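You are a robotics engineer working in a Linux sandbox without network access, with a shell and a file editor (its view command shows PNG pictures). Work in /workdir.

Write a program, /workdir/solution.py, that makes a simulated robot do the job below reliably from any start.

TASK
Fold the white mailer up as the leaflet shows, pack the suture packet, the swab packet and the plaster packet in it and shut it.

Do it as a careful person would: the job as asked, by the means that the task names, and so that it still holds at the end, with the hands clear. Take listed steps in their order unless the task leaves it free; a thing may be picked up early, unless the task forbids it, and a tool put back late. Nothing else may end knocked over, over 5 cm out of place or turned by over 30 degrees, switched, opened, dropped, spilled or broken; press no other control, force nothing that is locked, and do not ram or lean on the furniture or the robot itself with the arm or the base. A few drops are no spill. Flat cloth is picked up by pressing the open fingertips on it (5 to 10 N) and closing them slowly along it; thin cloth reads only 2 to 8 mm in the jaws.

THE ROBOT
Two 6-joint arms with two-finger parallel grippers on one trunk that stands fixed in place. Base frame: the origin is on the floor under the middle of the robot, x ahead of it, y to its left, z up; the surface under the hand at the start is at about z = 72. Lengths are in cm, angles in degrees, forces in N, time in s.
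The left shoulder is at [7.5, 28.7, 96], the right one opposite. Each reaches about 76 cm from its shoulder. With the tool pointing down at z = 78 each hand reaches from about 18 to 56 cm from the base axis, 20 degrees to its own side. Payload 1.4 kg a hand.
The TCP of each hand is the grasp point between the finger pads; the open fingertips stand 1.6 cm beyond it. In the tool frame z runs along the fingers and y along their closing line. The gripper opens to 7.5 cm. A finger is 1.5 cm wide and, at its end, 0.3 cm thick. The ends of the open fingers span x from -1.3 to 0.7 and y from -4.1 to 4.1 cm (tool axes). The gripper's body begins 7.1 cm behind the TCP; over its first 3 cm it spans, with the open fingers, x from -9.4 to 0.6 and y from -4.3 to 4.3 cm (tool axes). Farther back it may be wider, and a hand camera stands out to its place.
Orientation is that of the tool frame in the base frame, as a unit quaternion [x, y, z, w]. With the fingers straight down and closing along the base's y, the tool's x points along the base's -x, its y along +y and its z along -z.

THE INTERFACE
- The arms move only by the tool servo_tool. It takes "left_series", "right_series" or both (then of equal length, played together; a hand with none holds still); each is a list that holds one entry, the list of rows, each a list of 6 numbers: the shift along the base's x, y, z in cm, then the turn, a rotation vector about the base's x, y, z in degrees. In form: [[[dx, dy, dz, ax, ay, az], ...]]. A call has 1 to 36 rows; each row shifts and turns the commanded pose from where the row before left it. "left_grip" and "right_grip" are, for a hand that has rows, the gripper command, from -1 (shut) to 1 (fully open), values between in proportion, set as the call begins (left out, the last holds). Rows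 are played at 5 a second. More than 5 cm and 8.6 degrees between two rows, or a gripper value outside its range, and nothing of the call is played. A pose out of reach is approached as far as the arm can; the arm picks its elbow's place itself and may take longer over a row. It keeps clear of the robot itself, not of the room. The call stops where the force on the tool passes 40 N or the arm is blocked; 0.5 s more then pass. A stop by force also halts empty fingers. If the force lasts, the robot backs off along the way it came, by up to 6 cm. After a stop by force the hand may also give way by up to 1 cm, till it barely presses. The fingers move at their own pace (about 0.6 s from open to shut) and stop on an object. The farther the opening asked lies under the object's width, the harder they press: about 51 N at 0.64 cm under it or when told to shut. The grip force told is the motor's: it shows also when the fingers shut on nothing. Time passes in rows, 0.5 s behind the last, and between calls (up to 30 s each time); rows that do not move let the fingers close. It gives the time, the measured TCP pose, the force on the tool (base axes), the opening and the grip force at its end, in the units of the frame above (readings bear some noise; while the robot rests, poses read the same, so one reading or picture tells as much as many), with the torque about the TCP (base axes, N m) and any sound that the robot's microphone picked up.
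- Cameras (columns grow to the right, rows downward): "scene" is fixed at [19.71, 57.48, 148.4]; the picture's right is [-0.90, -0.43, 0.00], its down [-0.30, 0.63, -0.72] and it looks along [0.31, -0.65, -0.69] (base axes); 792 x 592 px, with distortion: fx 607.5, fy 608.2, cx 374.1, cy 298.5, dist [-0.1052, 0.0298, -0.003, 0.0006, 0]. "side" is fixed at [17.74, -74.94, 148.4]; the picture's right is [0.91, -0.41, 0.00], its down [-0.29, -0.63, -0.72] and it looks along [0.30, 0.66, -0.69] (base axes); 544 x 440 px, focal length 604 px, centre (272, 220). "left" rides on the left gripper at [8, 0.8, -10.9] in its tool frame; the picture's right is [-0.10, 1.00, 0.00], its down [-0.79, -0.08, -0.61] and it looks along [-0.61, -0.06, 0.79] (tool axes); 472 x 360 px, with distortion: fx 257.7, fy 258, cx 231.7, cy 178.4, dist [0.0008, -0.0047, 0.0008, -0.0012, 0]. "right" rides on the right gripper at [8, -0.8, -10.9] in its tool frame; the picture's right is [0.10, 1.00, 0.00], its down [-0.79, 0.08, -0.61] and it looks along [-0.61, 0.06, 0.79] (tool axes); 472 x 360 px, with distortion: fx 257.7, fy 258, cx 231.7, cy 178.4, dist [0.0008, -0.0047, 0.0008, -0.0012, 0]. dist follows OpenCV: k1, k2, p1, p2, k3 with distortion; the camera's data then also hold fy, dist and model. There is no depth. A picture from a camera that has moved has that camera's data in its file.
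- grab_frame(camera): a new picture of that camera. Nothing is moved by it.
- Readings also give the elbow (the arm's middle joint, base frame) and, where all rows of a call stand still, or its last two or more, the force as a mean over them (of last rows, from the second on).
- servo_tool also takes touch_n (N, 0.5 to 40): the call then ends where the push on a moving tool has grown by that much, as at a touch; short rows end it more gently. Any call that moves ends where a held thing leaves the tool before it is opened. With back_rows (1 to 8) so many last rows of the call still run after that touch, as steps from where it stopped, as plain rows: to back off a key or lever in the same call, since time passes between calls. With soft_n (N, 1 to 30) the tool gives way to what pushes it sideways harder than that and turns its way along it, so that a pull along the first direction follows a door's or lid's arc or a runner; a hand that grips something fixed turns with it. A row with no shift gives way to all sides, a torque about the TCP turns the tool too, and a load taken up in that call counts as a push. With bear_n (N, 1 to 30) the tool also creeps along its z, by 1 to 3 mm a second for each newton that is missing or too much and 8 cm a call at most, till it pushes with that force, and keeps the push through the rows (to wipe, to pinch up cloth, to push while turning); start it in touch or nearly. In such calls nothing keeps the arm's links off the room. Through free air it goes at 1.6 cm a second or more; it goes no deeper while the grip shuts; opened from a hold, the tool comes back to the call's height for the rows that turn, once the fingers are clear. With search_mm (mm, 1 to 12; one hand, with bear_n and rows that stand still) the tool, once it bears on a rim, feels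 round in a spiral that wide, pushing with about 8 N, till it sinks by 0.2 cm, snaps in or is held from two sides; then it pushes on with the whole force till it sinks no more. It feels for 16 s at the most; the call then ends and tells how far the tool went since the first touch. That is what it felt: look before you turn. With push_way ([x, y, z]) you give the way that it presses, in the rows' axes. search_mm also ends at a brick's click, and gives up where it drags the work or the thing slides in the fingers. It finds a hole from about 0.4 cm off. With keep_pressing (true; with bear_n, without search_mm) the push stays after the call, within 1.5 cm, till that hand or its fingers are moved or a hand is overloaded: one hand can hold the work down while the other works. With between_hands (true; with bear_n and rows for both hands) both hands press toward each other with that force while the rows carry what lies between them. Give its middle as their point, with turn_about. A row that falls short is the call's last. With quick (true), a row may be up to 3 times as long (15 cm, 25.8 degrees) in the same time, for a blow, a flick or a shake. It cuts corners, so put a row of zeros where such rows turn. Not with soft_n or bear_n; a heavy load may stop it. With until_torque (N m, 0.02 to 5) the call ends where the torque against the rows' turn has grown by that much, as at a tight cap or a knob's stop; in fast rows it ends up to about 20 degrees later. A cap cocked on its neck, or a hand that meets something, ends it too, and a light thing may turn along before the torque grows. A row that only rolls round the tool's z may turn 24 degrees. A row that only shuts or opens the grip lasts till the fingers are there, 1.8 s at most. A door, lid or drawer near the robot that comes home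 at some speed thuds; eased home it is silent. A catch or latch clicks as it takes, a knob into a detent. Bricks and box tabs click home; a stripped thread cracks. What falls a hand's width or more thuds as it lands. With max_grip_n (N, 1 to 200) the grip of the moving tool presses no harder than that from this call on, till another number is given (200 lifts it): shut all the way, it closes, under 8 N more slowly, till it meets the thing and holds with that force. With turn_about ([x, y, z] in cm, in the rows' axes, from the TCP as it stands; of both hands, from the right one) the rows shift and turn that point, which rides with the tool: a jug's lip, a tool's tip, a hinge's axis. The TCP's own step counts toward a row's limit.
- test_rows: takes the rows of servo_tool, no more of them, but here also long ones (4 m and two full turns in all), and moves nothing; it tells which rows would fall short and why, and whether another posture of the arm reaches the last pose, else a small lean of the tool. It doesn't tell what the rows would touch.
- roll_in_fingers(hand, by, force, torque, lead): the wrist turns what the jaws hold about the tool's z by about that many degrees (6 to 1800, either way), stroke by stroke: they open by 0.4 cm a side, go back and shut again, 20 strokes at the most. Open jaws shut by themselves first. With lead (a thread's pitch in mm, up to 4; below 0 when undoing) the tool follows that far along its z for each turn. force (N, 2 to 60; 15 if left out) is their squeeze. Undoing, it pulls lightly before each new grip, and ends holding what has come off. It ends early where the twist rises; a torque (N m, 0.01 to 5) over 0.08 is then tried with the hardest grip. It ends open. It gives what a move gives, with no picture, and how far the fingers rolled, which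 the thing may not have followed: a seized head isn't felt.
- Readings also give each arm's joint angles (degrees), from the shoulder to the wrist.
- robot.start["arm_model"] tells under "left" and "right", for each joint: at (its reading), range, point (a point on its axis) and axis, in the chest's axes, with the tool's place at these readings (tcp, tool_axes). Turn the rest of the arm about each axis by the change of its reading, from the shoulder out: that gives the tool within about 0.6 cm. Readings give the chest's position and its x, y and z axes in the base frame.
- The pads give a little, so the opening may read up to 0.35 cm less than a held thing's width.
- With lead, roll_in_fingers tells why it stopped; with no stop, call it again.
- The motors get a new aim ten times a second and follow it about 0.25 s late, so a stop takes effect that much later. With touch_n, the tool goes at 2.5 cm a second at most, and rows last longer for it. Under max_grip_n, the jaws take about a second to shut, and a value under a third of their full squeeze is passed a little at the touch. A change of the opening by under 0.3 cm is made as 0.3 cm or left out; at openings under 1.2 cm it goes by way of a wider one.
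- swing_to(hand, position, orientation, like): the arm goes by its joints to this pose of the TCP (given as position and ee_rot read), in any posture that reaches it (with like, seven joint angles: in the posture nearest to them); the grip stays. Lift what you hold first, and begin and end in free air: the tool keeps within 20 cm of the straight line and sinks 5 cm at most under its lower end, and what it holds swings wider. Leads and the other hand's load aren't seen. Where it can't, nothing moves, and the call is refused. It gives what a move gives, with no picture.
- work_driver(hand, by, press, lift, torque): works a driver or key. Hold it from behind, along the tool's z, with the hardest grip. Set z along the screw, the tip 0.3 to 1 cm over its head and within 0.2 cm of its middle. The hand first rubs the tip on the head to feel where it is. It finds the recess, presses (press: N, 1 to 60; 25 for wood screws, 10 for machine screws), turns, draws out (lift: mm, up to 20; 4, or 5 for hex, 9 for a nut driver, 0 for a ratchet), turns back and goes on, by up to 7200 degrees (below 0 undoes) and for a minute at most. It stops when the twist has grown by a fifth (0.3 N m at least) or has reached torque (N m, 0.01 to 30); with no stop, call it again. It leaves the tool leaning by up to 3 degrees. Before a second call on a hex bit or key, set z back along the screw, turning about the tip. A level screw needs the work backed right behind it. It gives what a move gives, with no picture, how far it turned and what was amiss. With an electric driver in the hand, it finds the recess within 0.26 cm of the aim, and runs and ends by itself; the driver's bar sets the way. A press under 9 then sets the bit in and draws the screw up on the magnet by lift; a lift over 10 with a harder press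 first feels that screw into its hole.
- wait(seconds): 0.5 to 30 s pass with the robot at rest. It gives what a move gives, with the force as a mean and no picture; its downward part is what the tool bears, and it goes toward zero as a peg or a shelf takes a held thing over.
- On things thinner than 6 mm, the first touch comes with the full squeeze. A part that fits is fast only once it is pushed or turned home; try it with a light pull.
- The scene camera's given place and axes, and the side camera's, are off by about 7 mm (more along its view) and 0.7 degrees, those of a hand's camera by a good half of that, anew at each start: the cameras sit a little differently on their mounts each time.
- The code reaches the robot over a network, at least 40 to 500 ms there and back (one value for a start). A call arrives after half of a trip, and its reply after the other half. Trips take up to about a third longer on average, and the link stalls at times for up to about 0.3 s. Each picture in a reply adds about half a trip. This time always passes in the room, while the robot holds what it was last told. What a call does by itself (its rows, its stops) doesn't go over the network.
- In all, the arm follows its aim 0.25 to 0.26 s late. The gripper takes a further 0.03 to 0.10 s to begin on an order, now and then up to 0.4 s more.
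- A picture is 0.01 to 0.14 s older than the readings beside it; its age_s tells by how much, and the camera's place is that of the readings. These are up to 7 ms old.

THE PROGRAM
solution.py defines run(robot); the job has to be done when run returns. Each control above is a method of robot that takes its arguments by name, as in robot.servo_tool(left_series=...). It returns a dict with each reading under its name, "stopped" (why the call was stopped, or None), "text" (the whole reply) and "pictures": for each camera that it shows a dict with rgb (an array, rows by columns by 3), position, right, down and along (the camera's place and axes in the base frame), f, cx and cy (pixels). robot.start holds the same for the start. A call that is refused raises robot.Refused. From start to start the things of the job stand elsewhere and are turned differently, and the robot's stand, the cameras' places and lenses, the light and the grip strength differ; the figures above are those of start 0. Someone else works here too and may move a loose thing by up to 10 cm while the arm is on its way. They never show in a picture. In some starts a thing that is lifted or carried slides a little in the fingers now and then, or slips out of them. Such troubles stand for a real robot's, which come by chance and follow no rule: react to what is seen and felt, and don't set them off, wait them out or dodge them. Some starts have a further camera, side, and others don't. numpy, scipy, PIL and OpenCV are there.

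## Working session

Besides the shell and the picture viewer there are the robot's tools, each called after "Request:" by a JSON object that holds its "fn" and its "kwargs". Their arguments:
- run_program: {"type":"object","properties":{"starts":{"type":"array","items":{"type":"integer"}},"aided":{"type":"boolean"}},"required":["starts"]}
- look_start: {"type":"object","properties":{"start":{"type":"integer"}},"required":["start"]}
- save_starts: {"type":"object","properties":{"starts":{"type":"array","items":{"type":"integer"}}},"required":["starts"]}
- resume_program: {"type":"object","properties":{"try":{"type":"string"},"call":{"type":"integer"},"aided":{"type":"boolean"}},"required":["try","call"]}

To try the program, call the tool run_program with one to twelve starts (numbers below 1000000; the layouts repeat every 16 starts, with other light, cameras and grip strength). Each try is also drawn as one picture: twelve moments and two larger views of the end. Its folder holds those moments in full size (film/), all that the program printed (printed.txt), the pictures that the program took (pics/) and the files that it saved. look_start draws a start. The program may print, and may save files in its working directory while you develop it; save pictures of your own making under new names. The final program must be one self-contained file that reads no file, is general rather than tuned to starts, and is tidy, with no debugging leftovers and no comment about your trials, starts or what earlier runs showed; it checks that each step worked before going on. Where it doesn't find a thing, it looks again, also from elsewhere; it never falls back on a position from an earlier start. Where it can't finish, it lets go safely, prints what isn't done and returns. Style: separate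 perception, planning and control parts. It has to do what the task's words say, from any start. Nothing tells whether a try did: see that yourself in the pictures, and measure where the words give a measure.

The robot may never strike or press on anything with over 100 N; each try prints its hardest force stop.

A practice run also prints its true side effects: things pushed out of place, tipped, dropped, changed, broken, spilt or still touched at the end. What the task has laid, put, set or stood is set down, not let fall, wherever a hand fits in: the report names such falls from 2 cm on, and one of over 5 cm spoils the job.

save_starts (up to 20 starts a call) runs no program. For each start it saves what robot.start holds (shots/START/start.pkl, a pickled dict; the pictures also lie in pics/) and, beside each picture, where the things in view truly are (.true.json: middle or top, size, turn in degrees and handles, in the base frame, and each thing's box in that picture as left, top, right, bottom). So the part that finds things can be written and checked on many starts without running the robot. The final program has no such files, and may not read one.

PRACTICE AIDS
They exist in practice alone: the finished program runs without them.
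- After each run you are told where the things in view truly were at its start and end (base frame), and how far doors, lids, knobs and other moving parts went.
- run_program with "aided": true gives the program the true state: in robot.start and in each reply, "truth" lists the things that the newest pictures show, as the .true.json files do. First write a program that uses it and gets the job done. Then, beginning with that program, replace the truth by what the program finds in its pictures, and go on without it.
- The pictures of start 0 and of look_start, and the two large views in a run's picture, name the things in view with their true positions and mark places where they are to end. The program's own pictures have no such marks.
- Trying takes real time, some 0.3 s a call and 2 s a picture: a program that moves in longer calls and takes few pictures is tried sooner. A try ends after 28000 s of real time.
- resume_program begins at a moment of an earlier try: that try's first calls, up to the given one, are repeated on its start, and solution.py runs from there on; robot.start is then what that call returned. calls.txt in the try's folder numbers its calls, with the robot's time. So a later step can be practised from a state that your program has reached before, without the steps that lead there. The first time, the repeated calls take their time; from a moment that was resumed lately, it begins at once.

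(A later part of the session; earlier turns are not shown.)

View /workdir/tmp/m.png

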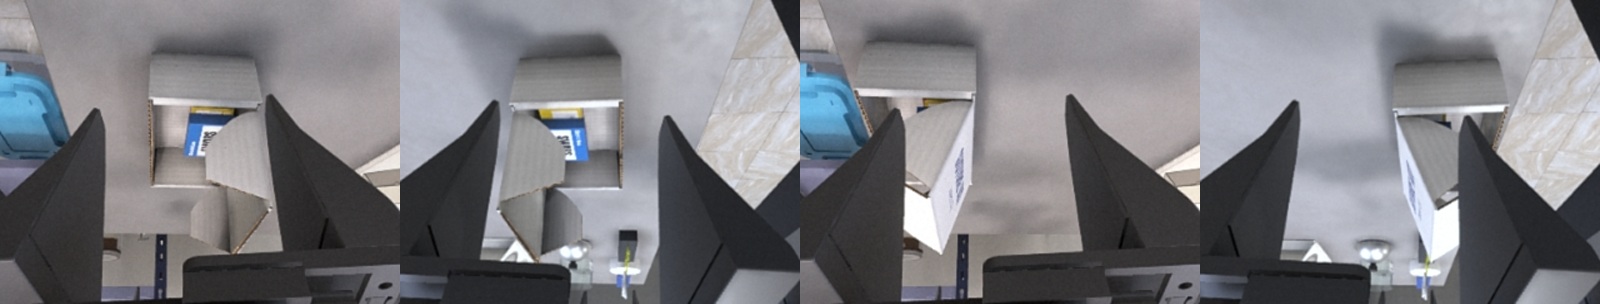

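```bash
cd /workdir && wc -l src/* dev/*.py
```

```text
    65 src/00_head.py
    95 src/10_model.py
   120 src/20_arm.py
   216 src/30_see.py
   153 src/40_plan.py
   167 src/50_ctl.py
   291 src/60_job.py
    21 dev/cal_extract.py
    47 dev/cal_fit.py
    18 dev/ck.py
    39 dev/dry.py
    35 dev/e1.py
    21 dev/e2.py
    38 dev/e3.py
    22 dev/e4.py
    32 dev/e5.py
    13 dev/e6.py
    42 dev/flatfit.py
    29 dev/gen_cal.py
    15 dev/gen_guard.py
   130 dev/geo.py
     9 dev/hist.py
    52 dev/hooks.py
    36 dev/hooks_old.py
    68 dev/kin.py
   117 dev/lib.py
     9 dev/load.py
    12 dev/mos.py
    10 dev/peek.py
     7 dev/rect.py
    13 dev/rows.py
   161 dev/sim.py
    46 dev/tape.py
    20 dev/views.py
  2169 total
```

```bash
cd /workdir && cat src/00_head* src/10_model* src/20_arm*
```

```text
"""Folds the white mailer up, packs the three packets in it and shuts it.

Lengths are in cm, angles in degrees, forces in N. The mailer's own frame has its origin on the
table under the middle of its floor, u toward the lid, v to the left of that and z up.
"""
import re
from dataclasses import dataclass, field, replace

import cv2
import numpy as np
from scipy.ndimage import map_coordinates
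from scipy.spatial.transform import Rotation

TABLE_Z = 72.0
LEFT, RIGHT = 1, -1
SIDE_NAME = {LEFT: "left", RIGHT: "right"}


class Trouble(Exception):
    """A step did not go as planned."""


# ======================================================================================
# Geometry
# ======================================================================================

def unit(vector):
    vector = np.asarray(vector, float)
    return vector / np.linalg.norm(vector, axis=-1, keepdims=True)


def cross_matrix(a):
    return np.array([[0, -a[2], a[1]], [a[2], 0, -a[0]], [-a[1], a[0], 0]])


def rotation(rotvec):
    """Matrix of a rotation vector in degrees."""
    return cv2.Rodrigues(np.radians(np.asarray(rotvec, float)))[0]


def rotvec_of(matrix):
    return np.degrees(Rotation.from_matrix(matrix).as_rotvec())


def about_z(angle):
    return rotation([0, 0, angle])


def cosd(angle):
    return np.cos(np.radians(angle))


def sind(angle):
    return np.sin(np.radians(angle))


def wrapped(angle, period=360):
    return (angle + period / 2) % period - period / 2


def steps(first, last, most):
    """Evenly spaced values from first to last, no more than `most` apart."""
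    return np.linspace(first, last, int(np.ceil(abs(last - first) / most)) + 1)


# ======================================================================================
# The mailer: panels joined by creases
# ======================================================================================

CARD = 0.3
HALF_DEPTH, HALF_WIDTH, HEIGHT = 5.4, 9.32, 6.32
LID_DEPTH = 10.48


@dataclass
class Panel:
    parent: str
    crease: tuple       # a point (u, v) of the crease that joins it to its parent, on the flat blank
    axis: tuple         # direction (u, v) about which it folds up
    outline: list       # convex outline on the flat blank


def rectangle(u0, u1, v0, v1):
    return [(u0, v0), (u1, v0), (u1, v1), (u0, v1)]


def part(side, name):
    return f"{SIDE_NAME[side]} {name}"


def make_panels():
    tuck = [(22.2, 7.9), (25.9, 7.85), (26.9, 7.55), (27.6, 6.85), (27.9, 5.85)]
    ear = [(5.85, 9.0), (5.85, 13.7), (6.2, 14.1), (9.95, 14.1), (11.35, 11.7), (11.4, 9.0)]
    wing = [(11.9, 8.25), (12.6, 10.3), (14.2, 12.3), (16.4, 13.75), (19.6, 13.75), (21.45, 8.25)]
    panels = {
        "floor": Panel("", (0, 0), (0, 0), rectangle(-5.4, 5.4, -9.32, 9.32)),
        "front wall": Panel("floor", (-5.4, 0), (0, 1), rectangle(-11.7, -5.4, -9.1, 9.1)),
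        "back wall": Panel("floor", (5.4, 0), (0, -1), rectangle(5.4, 11.72, -9.1, 9.1)),
        "lid": Panel("back wall", (11.72, 0), (0, -1), rectangle(11.72, 22.2, -8.35, 8.35)),
        "tuck flap": Panel("lid", (22.2, 0), (0, -1), [(u, -v) for u, v in tuck] + tuck[::-1]),
    }
    for side in (LEFT, RIGHT):
        for name, parent, crease, outline in (
                ("front ear", "front wall", 9.0, [(-u, v) for u, v in ear]),
                ("back ear", "back wall", 9.0, ear),
                ("outer wall", "floor", 9.32, rectangle(-5.52, 5.52, 9.32, 15.64)),
                ("wall top", part(side, "outer wall"), 15.64, rectangle(-5.15, 5.15, 15.64, 16.3)),
                ("inner wall", part(side, "wall top"), 16.3,
                 [(-5.15, 16.3), (5.15, 16.3), (4.85, 22.5), (-4.85, 22.5)]),
                ("lid wing", "lid", 8.25, wing)):
            panels[part(side, name)] = Panel(parent, (0, side * crease), (side, 0),
                                             [(u, side * v) for u, v in outline])
    for panel in panels.values():
        outline = np.array(panel.outline, float)
        turns_left = cv2.contourArea(np.float32(outline), oriented=True) > 0
        panel.outline = outline if turns_left else outline[::-1]
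    return panels


PANELS = make_panels()
CREASES = [name for name in PANELS if name != "floor"]


@dataclass
class Mailer:
    """Where the mailer lies and how far each crease is folded."""
    x: float
    y: float
    yaw: float
    folds: dict = field(default_factory=lambda: dict.fromkeys(CREASES, 0.0))

    @property
    def origin(self):
        return np.array([self.x, self.y, TABLE_Z])

    def with_folds(self, folds):
        return replace(self, folds={**self.folds, **folds})

    def panel_frames(self):
        """For each panel, the turn and shift that take it from the flat blank to where it is."""
        frames = {"floor": (about_z(self.yaw), self.origin)}
        for name in CREASES:
            panel = PANELS[name]
            turn = rotation(np.array([*panel.axis, 0]) * self.folds[name])
            pivot = np.array([*panel.crease, CARD / 2])
            parent_turn, parent_shift = frames[panel.parent]
            frames[name] = parent_turn @ turn, parent_turn @ (pivot - turn @ pivot) + parent_shift
        return frames




@dataclass
class Packet:
    name: str
    length: float
    width: float
    x: float = 0.0
    y: float = 0.0
    yaw: float = 0.0    # of its length
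# ======================================================================================
# The arms: kinematics, and how the true pose differs from the one that is read
# ======================================================================================

JOINTS = [0, 1, 3, 4, 5, 6]                                     # of the seven that are listed
STIFFNESS = np.array([75, 80, 72, 13, 11, 9.0])                 # N m per rad
FRICTION_LAG = np.array([0.35, 1.16, 0.85, 0.77, 0.68, 0.7])    # reading behind the command
BACKLASH = np.array([0.17, 0.08, 0.03, 0.04, 0.11, 0.09])       # link behind the reading
SAG = np.array([0, 0.02, 0, 0.3, 1.3, 0.4])                     # reading off the command, deg per N m
FLEX = np.array([0, 0.04, -0.03, 0.5, 1.15, 0])                 # link off the reading, deg per N m
# Spread of what calibration finds: joint zeros, camera mount (shift, turn), arm foot (shift, turn).
CALIBRATION_SPREAD = np.repeat([0.8, 2.5, 0.3, 0.35, 1.0, 0.8], 3)


class Arm:
    def __init__(self, start, side):
        model = start["arm_model"][SIDE_NAME[side]]
        chest, axes = np.array(start["chest position"]), np.array(start["chest axes"])
        self.home = np.array(model["at"])[JOINTS]
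        self.limits = np.array(model["range"])[JOINTS].T
        self.points = np.array(model["point"])[JOINTS] @ axes + chest
        self.axes = unit(np.array(model["axis"])[JOINTS] @ axes)
        self.tcp = np.array(model["tcp"]) @ axes + chest
        self.tool = Rotation.from_matrix((np.array(model["tool_axes"]) @ axes).T).as_matrix()
        self.errors = np.zeros(len(CALIBRATION_SPREAD))

    def chain(self, q):
        """TCP, tool axes, and a point and the direction of each joint's axis."""
        turn, shift, points, axes = np.eye(3), np.zeros(3), [], []
        for point, axis, angle in zip(self.points, self.axes, q - self.home):
            points.append(turn @ point + shift)
            axes.append(turn @ axis)
            turn = turn @ rotation(axis * angle)
            shift = points[-1] - turn @ point
        return turn @ self.tcp + shift, turn @ self.tool, np.array(points), np.array(axes)

    def pose(self, q):
        return self.chain(q)[:2]

    def solve(self, point, turn, q, at, limits):
        """Joint angles near q that bring the hand's point `at` to a pose; None if it is out of reach.

        Where a joint is at the end of its range, the hand may lean a little off the wanted turn.
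        """
        low, high = limits + [[2], [-2]]
        for lever in (15, 1.5):
            for _ in range(25):
                tcp, tool, points, axes = self.chain(q)
                reached, twist = tcp + tool @ at, rotvec_of(turn @ tool.T)
                error = np.r_[point - reached, lever * np.radians(twist)]
                if np.linalg.norm(error) < 0.01:
                    return q
                jacobian = np.vstack([np.cross(axes, reached - points).T, lever * axes.T])
                for _ in range(2):
                    step = np.degrees(jacobian.T @ np.linalg.solve(jacobian @ jacobian.T + 0.3 * np.eye(6), error))
                    jacobian[:, (q <= low) & (step < 0) | (q >= high) & (step > 0)] = 0
                q = np.clip(q + step * min(1, 25 / (np.abs(step).max() + 1e-9)), low, high)
                if np.abs(step).max() < 0.003:
                    break
        return q if np.linalg.norm(point - reached) < 0.2 and np.linalg.norm(twist) < 12 else None

    def torques(self, q, point, force):
        """What each joint bears when a force acts on the hand at a point."""
        _, _, points, axes = self.chain(q)
        return np.cross(axes, point - points) @ force / 100

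    def weight_torques(self, q):
        tcp, tool, points, axes = self.chain(q)
        masses = ((1, 1.0, (points[1] + points[2]) / 2), (2, 1.1, (points[2] + points[3]) / 2),
                  (3, 0.5, 0.8 * points[3] + 0.2 * tcp), (5, 0.8, tcp + tool @ [-3, 0, -12]))
        return sum(np.cross(axes, middle - points)[:, 2] * (np.arange(6) <= link) * -0.0981 * mass
                   for link, mass, middle in masses)

    def joint_errors(self, q, moving):
        return self.errors[:6] + FLEX * self.weight_torques(q) - BACKLASH * moving

    def true_pose(self, q, moving):
        """Where the TCP truly is at these readings; `moving` tells each joint's last direction."""
        tcp, tool = self.pose(q + self.joint_errors(q, moving))
        foot, tilt = self.points[0], rotation(self.errors[15:])
        return foot + self.errors[12:15] + tilt @ (tcp - foot), tilt @ tool

    def readings_for(self, point, turn, q, at):
        """Readings near q at which the hand's point `at` truly has this pose, backlash aside."""
        foot, tilt = self.points[0], rotation(self.errors[15:])
        errors = self.joint_errors(q, 0)
        found = self.solve(foot + tilt.T @ (point - foot - self.errors[12:15]), tilt.T @ turn, q + errors, at,
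                           self.limits + errors)
        return None if found is None else found - errors

    def true_camera(self, view):
        """Place and axes (rows) of the hand's camera when it took this view."""
        tcp, tool = view.read_pose
        true_tcp, true_tool = self.true_pose(view.joints, view.moving)
        offset = tool.T @ (view.read_position - tcp) + self.errors[6:9]
        return true_tcp + true_tool @ offset, view.read_axes @ tool @ (true_tool @ rotation(self.errors[9:12])).T

    def calibrate(self, sightings):
        """Fits the arm's errors to (view, found camera place, found axes, covariance) of several views."""
        for _ in range(4):
            normal, right = np.diag(CALIBRATION_SPREAD ** -2), -self.errors / CALIBRATION_SPREAD ** 2
            misfits = []
            for view, position, axes, covariance in sightings:
                expected, expected_axes = self.true_camera(view)
                misfit = np.r_[position - expected, rotvec_of(axes.T @ expected_axes)]
                _, tool, points, joint_axes = self.chain(view.joints)
                by_joints = np.vstack([np.radians(np.cross(joint_axes, expected - points).T), joint_axes.T])
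                by_foot = np.eye(6)
                by_foot[:3, 3:] = -np.radians(cross_matrix(expected - points[0]))
                jacobian = np.hstack([by_joints, np.kron(np.eye(2), tool), by_foot])
                weight = np.linalg.inv(covariance + 0.1 ** 2 * by_joints @ by_joints.T + 0.03 ** 2 * np.eye(6))
                misfits.append(np.sqrt(misfit @ weight @ misfit / 6))
                if self.errors.any():
                    weight = weight / (1 + (misfits[-1] / 3) ** 2)
                normal += jacobian.T @ weight @ jacobian
                right += jacobian.T @ weight @ misfit
            self.errors = self.errors + np.linalg.solve(normal, right)
        return np.array(misfits)
```

```bash
cd /workdir && cat src/40_plan* src/50_ctl*
```

```text
# ======================================================================================
# Planning: waypoints in the mailer's frame
# ======================================================================================

OPEN = 7.5
DOWN = np.array([0, 0, -1.0])
TIP = np.array([-0.3, 0, 1.6])      # the end of the shut fingers in the tool frame
PADS = np.array([-0.5, 0, 0.8])     # where they hold a packet
SLOW, STEADY, FAST = 0.4, 1.0, 3.0  # cm a row


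@dataclass
class Waypoint:
    side: int
    point: np.ndarray
    turn: np.ndarray
    push: np.ndarray    # the force that the hand is to exert there
    at: np.ndarray      # the point of the hand that is meant, in the tool frame
    pace: float


def raised(goal, height):
    return replace(goal, point=goal.point + [0, 0, height])


def posture(camera, pitch=0.0, roll=0.0):
    """Tool axes of a hand that points down, with its camera toward the azimuth `camera`.

    It leans toward its camera by `pitch`, and toward the azimuth camera + 90 by `roll`.
    """
    return about_z(camera) @ rotation([-roll, 0, 0]) @ rotation([0, pitch, 0]) @ np.diag([1.0, -1, -1])


def lowest(turn):
    """The point of the shut fingers' end that meets a level surface first."""
    return TIP + [np.clip(-3 * turn[2, 0], -0.5, 0.5), 0, 0]


def fingertip(turn, which, opening):
    """The same for one open finger's pad: +1 is the one toward which a positive roll leans."""
    return lowest(turn) + [0, -which * opening / 2, 0]


class Place:
    """Makes waypoints for one hand in the mailer's frame, mirrored so that v runs to the hand's side."""

    def __init__(self, mailer, side):
        self.mailer, self.side, self.origin = mailer, side, mailer.origin
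        self.mirror = np.diag([1.0, side, 1.0])
        self.axes = about_z(mailer.yaw) @ self.mirror

    def __call__(self, point, turn, pace=STEADY, push=(0, 0, 0), at=TIP):
        return Waypoint(self.side, self.origin + self.axes @ point, self.axes @ turn @ self.mirror,
                        self.axes @ push, self.mirror @ at, pace)

    def local(self, point):
        return self.axes.T @ (point - self.origin)

    def behind(self, name, spot, gap, folds):
        """The point `gap` off a panel's outer face, at a spot of the flat blank, if it were folded so."""
        turn, shift = self.mailer.with_folds(folds).panel_frames()[name]
        return self.local(turn @ self.mirror @ [*spot, -gap] + shift)

    def sweep(self, name, keys, pace=STEADY):
        """Waypoints behind a panel as it folds, through keys (fold, u, v, gap, posture)."""
        way = []
        for (*first, first_turn), (*last, last_turn) in zip(keys, keys[1:]):
            for share in steps(0, 1, 8 / max(abs(last[0] - first[0]), 8))[bool(way):]:
                fold, u, v, gap = first + share * (np.array(last) - first)
                turn = rotation(share * rotvec_of(last_turn @ first_turn.T)) @ first_turn
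                point = self.behind(name, (u, v), gap, {name: fold})
                way.append(self(np.maximum(point, [-np.inf, -np.inf, 1.2]), turn, pace))
        return way


def parked(side):
    return Place(Mailer(0, 0, 0), side)((30, 33, 24), posture(170), FAST)


def standby(at):
    """Clear of the mailer however it is folded, with the hand's camera on it."""
    return at((-3, 21, 18), posture(100, 20), FAST)


EDGES_DOWN = posture(270, -50)      # the fingers' slanting edges lie level
EDGE = np.array([-2.4, 0, -0.3])    # a point of these edges


def on_ears(at, walls, share=1.0):
    """Waypoint and opening of fingers that lie on a side's ears, a share of the way to these folds of the walls."""
    folds, ears = at.mailer.folds, [part(at.side, "front ear"), part(at.side, "back ear")]
    reach = np.interp(folds["front wall"] + folds["back wall"], (120, 150), (3.8, 3.1))
    then = {name: folds[name] + share * (fold - folds[name])
            for name, fold in zip(["front wall", "back wall", *ears], [*walls, 88, 88])}
    front, back = (at.behind(ear, (way * (12.93 - 0.585 * reach), 9 + reach), -CARD / 2, then)
                   for ear, way in zip(ears, (-1, 1)))
    span = back - front
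    turn = rotation([0, -np.degrees(np.arctan2(span[2], span[0])), 0]) @ EDGES_DOWN
    return at((front + back) / 2, turn, SLOW, at=EDGE), np.linalg.norm(span) - 1.2


def there_and_back(way):
    return way, [replace(goal, pace=max(goal.pace, 1.2)) for goal in way[-2::-1]]


# The ways of shut fingers that get behind a flap and push it so far over that it springs back to square.

def front_wall_way(at):
    upright, turn = posture(90, 25), posture(90, 25, 20)
    u = -HALF_DEPTH - HEIGHT * cosd(at.mailer.folds["front wall"]) - 1.7
    over = at.sweep("front wall", [(90, -10.3, 0, 0.3, turn), (120, -10.3, 0, 0.3, turn), (152, -10.6, 0, 0.1, upright)])
    return there_and_back([at((u, 14, 13), upright), at((u, 0, 10), upright, FAST), at((u, 0, 2.5), upright),
                           at((min(u + 3, -7.5), 0, 3), turn), *over, replace(over[-1], push=12 * DOWN)])


def back_wall_way(at):
    now, low, high = at.mailer.folds["back wall"], posture(180, 25, -50), posture(180, 10, -45)
    up = at.sweep("back wall", [(now, 23.3, 16, 2.5, low), (now, 23.3, 6.3, 2.5, low), (now + 10, 23.3, 6.3, 1.2, low),
                                (max(now + 15, 90), 23.3, 6.3, 0.6, high)])
    over = at.sweep("back wall", [(95, 23.3, 6.3, 0.6, high), (122, 21, 6.3, 0.4, posture(140, 0, -30)),
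                                  (128, 15, 4, 0.4, posture(100, 15, -15)), (132, 10.8, 2, 0.3, posture(90, 20, -10)),
                                  (152, 10.8, 2, 0.1, posture(90, 20))])
    away = at.sweep("back wall", [(75, 23.3, 6.3, 1, high), (75, 23.3, 17, 1, high)], 1.5)
    return [at((10, 21, 16), low), *up, *over, replace(over[-1], push=12 * DOWN)], [*over[::-1], *away]


def front_ear_way(at):
    name, first = part(at.side, "front ear"), posture(90, 40, 20)
    now = at.mailer.folds[name]
    way = at.sweep(name, [(now, -7.4, 13.2, 2, first), (now + 10, -7.4, 13.2, 0.4, first),
                          (max(now + 15, 90), -7.4, 12.9, 0.5, posture(90, 45, 5)),
                          (156, -7.4, 12.8, 0.2, posture(90, 35, -5))], 0.8)
    return there_and_back([raised(way[0], 9), *way])


def back_ear_way(at):
    name, first = part(at.side, "back ear"), posture(180, 10, -55)
    now = at.mailer.folds[name]
    start = at.sweep(name, [(now, 7.8, 17, 2, first), (now, 7.8, 12.3, 2, first), (now + 10, 7.8, 12.3, 0.6, first),
                            (max(now + 15, 60), 7.8, 12.3, 0.6, posture(180, 20, -52))], 0.8)
    over = at.sweep(name, [(65, 7.8, 12.3, 0.6, posture(180, 20, -52)), (90, 7.8, 12.3, 0.5, posture(180, 28, -50)),
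                           (125, 7.8, 12.3, 0.6, posture(180, 42, -40)), (154, 7.8, 12.3, 0.5, posture(180, 44, -25))], 0.8)
    return [at((2, 21, 12), first), *start, *over], [*there_and_back(over)[1], at((1, 18, 8), first, 2)]


def wing_way(at):
    name, first = part(at.side, "lid wing"), posture(180, 10, -55)
    now = at.mailer.folds[name]
    way = at.sweep(name, [(now, 16.6, 17, 2, first), (now, 16.6, 12.6, 2, first), (now + 10, 16.6, 12.6, 0.6, first),
                          (max(now + 15, 90), 16.6, 12.6, 0.5, posture(180, 28, -55)),
                          (145, 16.6, 12.6, 0.5, posture(180, 42, -48)), (178, 16.6, 12.4, 0.2, posture(180, 45, -45))], 0.8)
    there, back = there_and_back([at((2, 21, 14), first), *way])
    return [*there, replace(there[-1], push=at.axes @ [4, 0, 0])], back
# ======================================================================================
# Control
# ======================================================================================

class Hand:
    """Turns waypoints into poses to command, feeding friction, sag and the wanted push forward."""

    def __init__(self, start, side):
        self.side, self.name = side, SIDE_NAME[side]
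        self.arm = Arm(start, side)
        self.read(start)
        self.forget_plan()

    def read(self, reply):
        self.joints = np.array(reply[f"{self.name}_joint angles"])[JOINTS]
        self.read_pose = (np.array(reply[f"{self.name}_position"]),
                          Rotation.from_quat(reply[f"{self.name}_ee_rot"]).as_matrix())
        self.opening = reply[f"{self.name}_opening"]
        self.squeeze = reply[f"{self.name}_grasp_force"]
        self.force = np.array(reply[f"{self.name}_wrist_force"])

    def forget_plan(self):
        """Starts afresh from the readings."""
        self.planned, self.moving, self.push, self.load = self.joints, np.zeros(6), np.zeros(3), np.zeros(6)
        self.command = self.read_pose

    def pose(self):
        return self.arm.true_pose(self.joints - FLEX * self.load, self.moving)

    def point(self, at=TIP):
        tcp, turn = self.pose()
        return tcp + turn @ at

    def command_for(self, q, at=TIP, push=np.zeros(3)):
        self.moving = np.clip(self.moving + 4 * (q - self.planned) / FRICTION_LAG, -1, 1)
        self.planned, self.push = q, push
        tcp, tool = self.arm.pose(q)
        self.load = self.arm.torques(q, tcp + tool @ at, push)
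        aim = (q + (FRICTION_LAG + BACKLASH) * self.moving - SAG * self.arm.weight_torques(q)
               + (np.degrees(1 / STIFFNESS) + FLEX) * self.load)
        return self.arm.pose(np.clip(aim, self.arm.limits[0] + 0.5, self.arm.limits[1] - 0.5))

    def joints_for(self, point, turn, at):
        q = self.arm.readings_for(point, turn, self.planned, at)
        if q is None:
            self.forget_plan()
            raise Trouble(f"the {self.name} hand can't reach {np.round(point)}")
        return q

    def commands_through(self, waypoints):
        commands = []
        for goal in waypoints:
            tcp, turn = self.arm.true_pose(self.planned, 0)
            point, push = tcp + turn @ goal.at, self.push
            twist = rotvec_of(goal.turn @ turn.T)
            count = int(max(np.linalg.norm(goal.point - point) / goal.pace,
                            np.linalg.norm(twist) / min(7.5, 4 * goal.pace),
                            np.linalg.norm(goal.push - push) / 6)) + 1
            for share in np.arange(1, count + 1) / count:
                q = self.joints_for(point + share * (goal.point - point), rotation(twist * share) @ turn, goal.at)
                commands.append(self.command_for(q, goal.at, push + share * (goal.push - push)))
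        return commands

    def commands_by_joints(self, goal):
        """The way to a waypoint along a straight line in the joints' angles."""
        first, last = self.planned, self.joints_for(goal.point, goal.turn, goal.at)
        count = int((np.abs(last - first) / [4, 4, 5, 6, 6, 8]).max()) + 1
        return [self.command_for(first + share * (last - first)) for share in np.arange(1, count + 1) / count]

    def step_to(self, command):
        step = np.r_[command[0] - self.command[0], rotvec_of(command[1] @ self.command[1].T)]
        self.command = command
        return step

    def trim(self, gain=0.6):
        """In free air: makes up for the distance between the planned pose and the one read."""
        wanted, wanted_turn = self.arm.pose(self.planned + BACKLASH * self.moving)
        position, turn = self.arm.pose(self.joints)
        self.command = (self.command[0] + gain * (position - wanted),
                        rotation(gain * rotvec_of(turn @ wanted_turn.T)) @ self.command[1])


class Crew:
    """The two hands and the cameras."""

    def __init__(self, robot):
        self.robot = robot
        self.hands = {side: Hand(robot.start, side) for side in (LEFT, RIGHT)}
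        self.clicks = 0

    def take(self, reply):
        """Notes a reply. Tells the row in which a call ended because something slipped from the fingers."""
        for hand in self.hands.values():
            hand.read(reply)
        self.clicks += str(reply.get("heard")).count("click")
        stopped = reply["stopped"] or ""
        slipped = re.search(r"row (\d+).*left the tool", stopped)
        if not slipped and (stopped or any("out of reach" in key for key in reply)):
            for hand in self.hands.values():
                hand.forget_plan()
            raise Trouble(stopped or "a hand fell short of its pose")
        return int(slipped[1]) if slipped else None

    def play(self, commands, openings=None, rest=1, **options):
        """Plays commands ({side: poses}) together, with the grippers set to `openings` ({side: cm})."""
        openings = openings or {}
        hands = [self.hands[side] for side in {*commands, *openings}]
        own = [commands.get(hand.side) or [hand.command] for hand in hands]
        queue = [[poses[min(index, len(poses) - 1)] for poses in own] for index in range(max(map(len, own)) + rest)]
        for side, opening in openings.items():
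            options[f"{SIDE_NAME[side]}_grip"] = float(np.clip(2 * opening / OPEN - 1, -1, 1))
        while queue:
            rows, taken = [], []
            while queue and len(rows) < 30:
                step = np.array([hand.step_to(pose) for hand, pose in zip(hands, queue[0])])
                parts = int((np.linalg.norm(step.reshape(-1, 2, 3), axis=2) / [4.9, 8.5]).max()) + 1
                rows += [step / parts] * parts
                taken += [None] * (parts - 1) + [queue.pop(0)]
            series = {f"{hand.name}_series": [np.array(rows)[:, index].tolist()] for index, hand in enumerate(hands)}
            slipped_in = self.take(self.robot.servo_tool(**series, **options))
            if slipped_in:
                queue[:0] = filter(None, taken[slipped_in - 1:])
                resting = {side: [hand.command] for side, hand in self.hands.items() if hand not in hands}
                for hand in self.hands.values():    # a stop takes both hands' commands back to where they are
                    hand.command = hand.read_pose
                if resting:
                    self.play(resting, rest=0)

    def follow(self, *waypoints, openings=None, **options):
        """Leads each hand through its own waypoints, both at once."""
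        sides = {goal.side for goal in waypoints}
        self.play({side: self.hands[side].commands_through([goal for goal in waypoints if goal.side == side])
                   for side in sides}, openings, **options)

    def approach(self, *waypoints, **options):
        """Follows waypoints through free air and trims what is left over at the last."""
        self.follow(*waypoints, **options)
        for side in {goal.side for goal in waypoints}:
            self.hands[side].trim()

    def swing(self, *waypoints, openings=None):
        """Takes each hand through its waypoints by the joints, in free air."""
        commands = {}
        for goal in waypoints:
            commands.setdefault(goal.side, []).extend(self.hands[goal.side].commands_by_joints(goal))
        self.play(commands, openings, rest=2)
        for side in commands:
            self.hands[side].trim(0.4)

    def grip(self, side, opening, force=200, rest=4):
        self.play({}, {side: opening}, rest=rest, max_grip_n=force)
        return self.hands[side].opening

    def wait(self, seconds):
        self.take(self.robot.wait(seconds=seconds))

    def look(self, camera):
        """A view from a fixed camera (by name) or from a hand's (by side)."""
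        name = SIDE_NAME.get(camera, camera)
        view = View(self.robot.grab_frame(camera=name)["pictures"][name])
        if camera in self.hands:
            hand = self.hands[camera]
            view.read_pose, view.joints, view.moving = hand.read_pose, hand.joints, hand.moving
            view.position, view.axes = hand.arm.true_camera(view)
        return view
```

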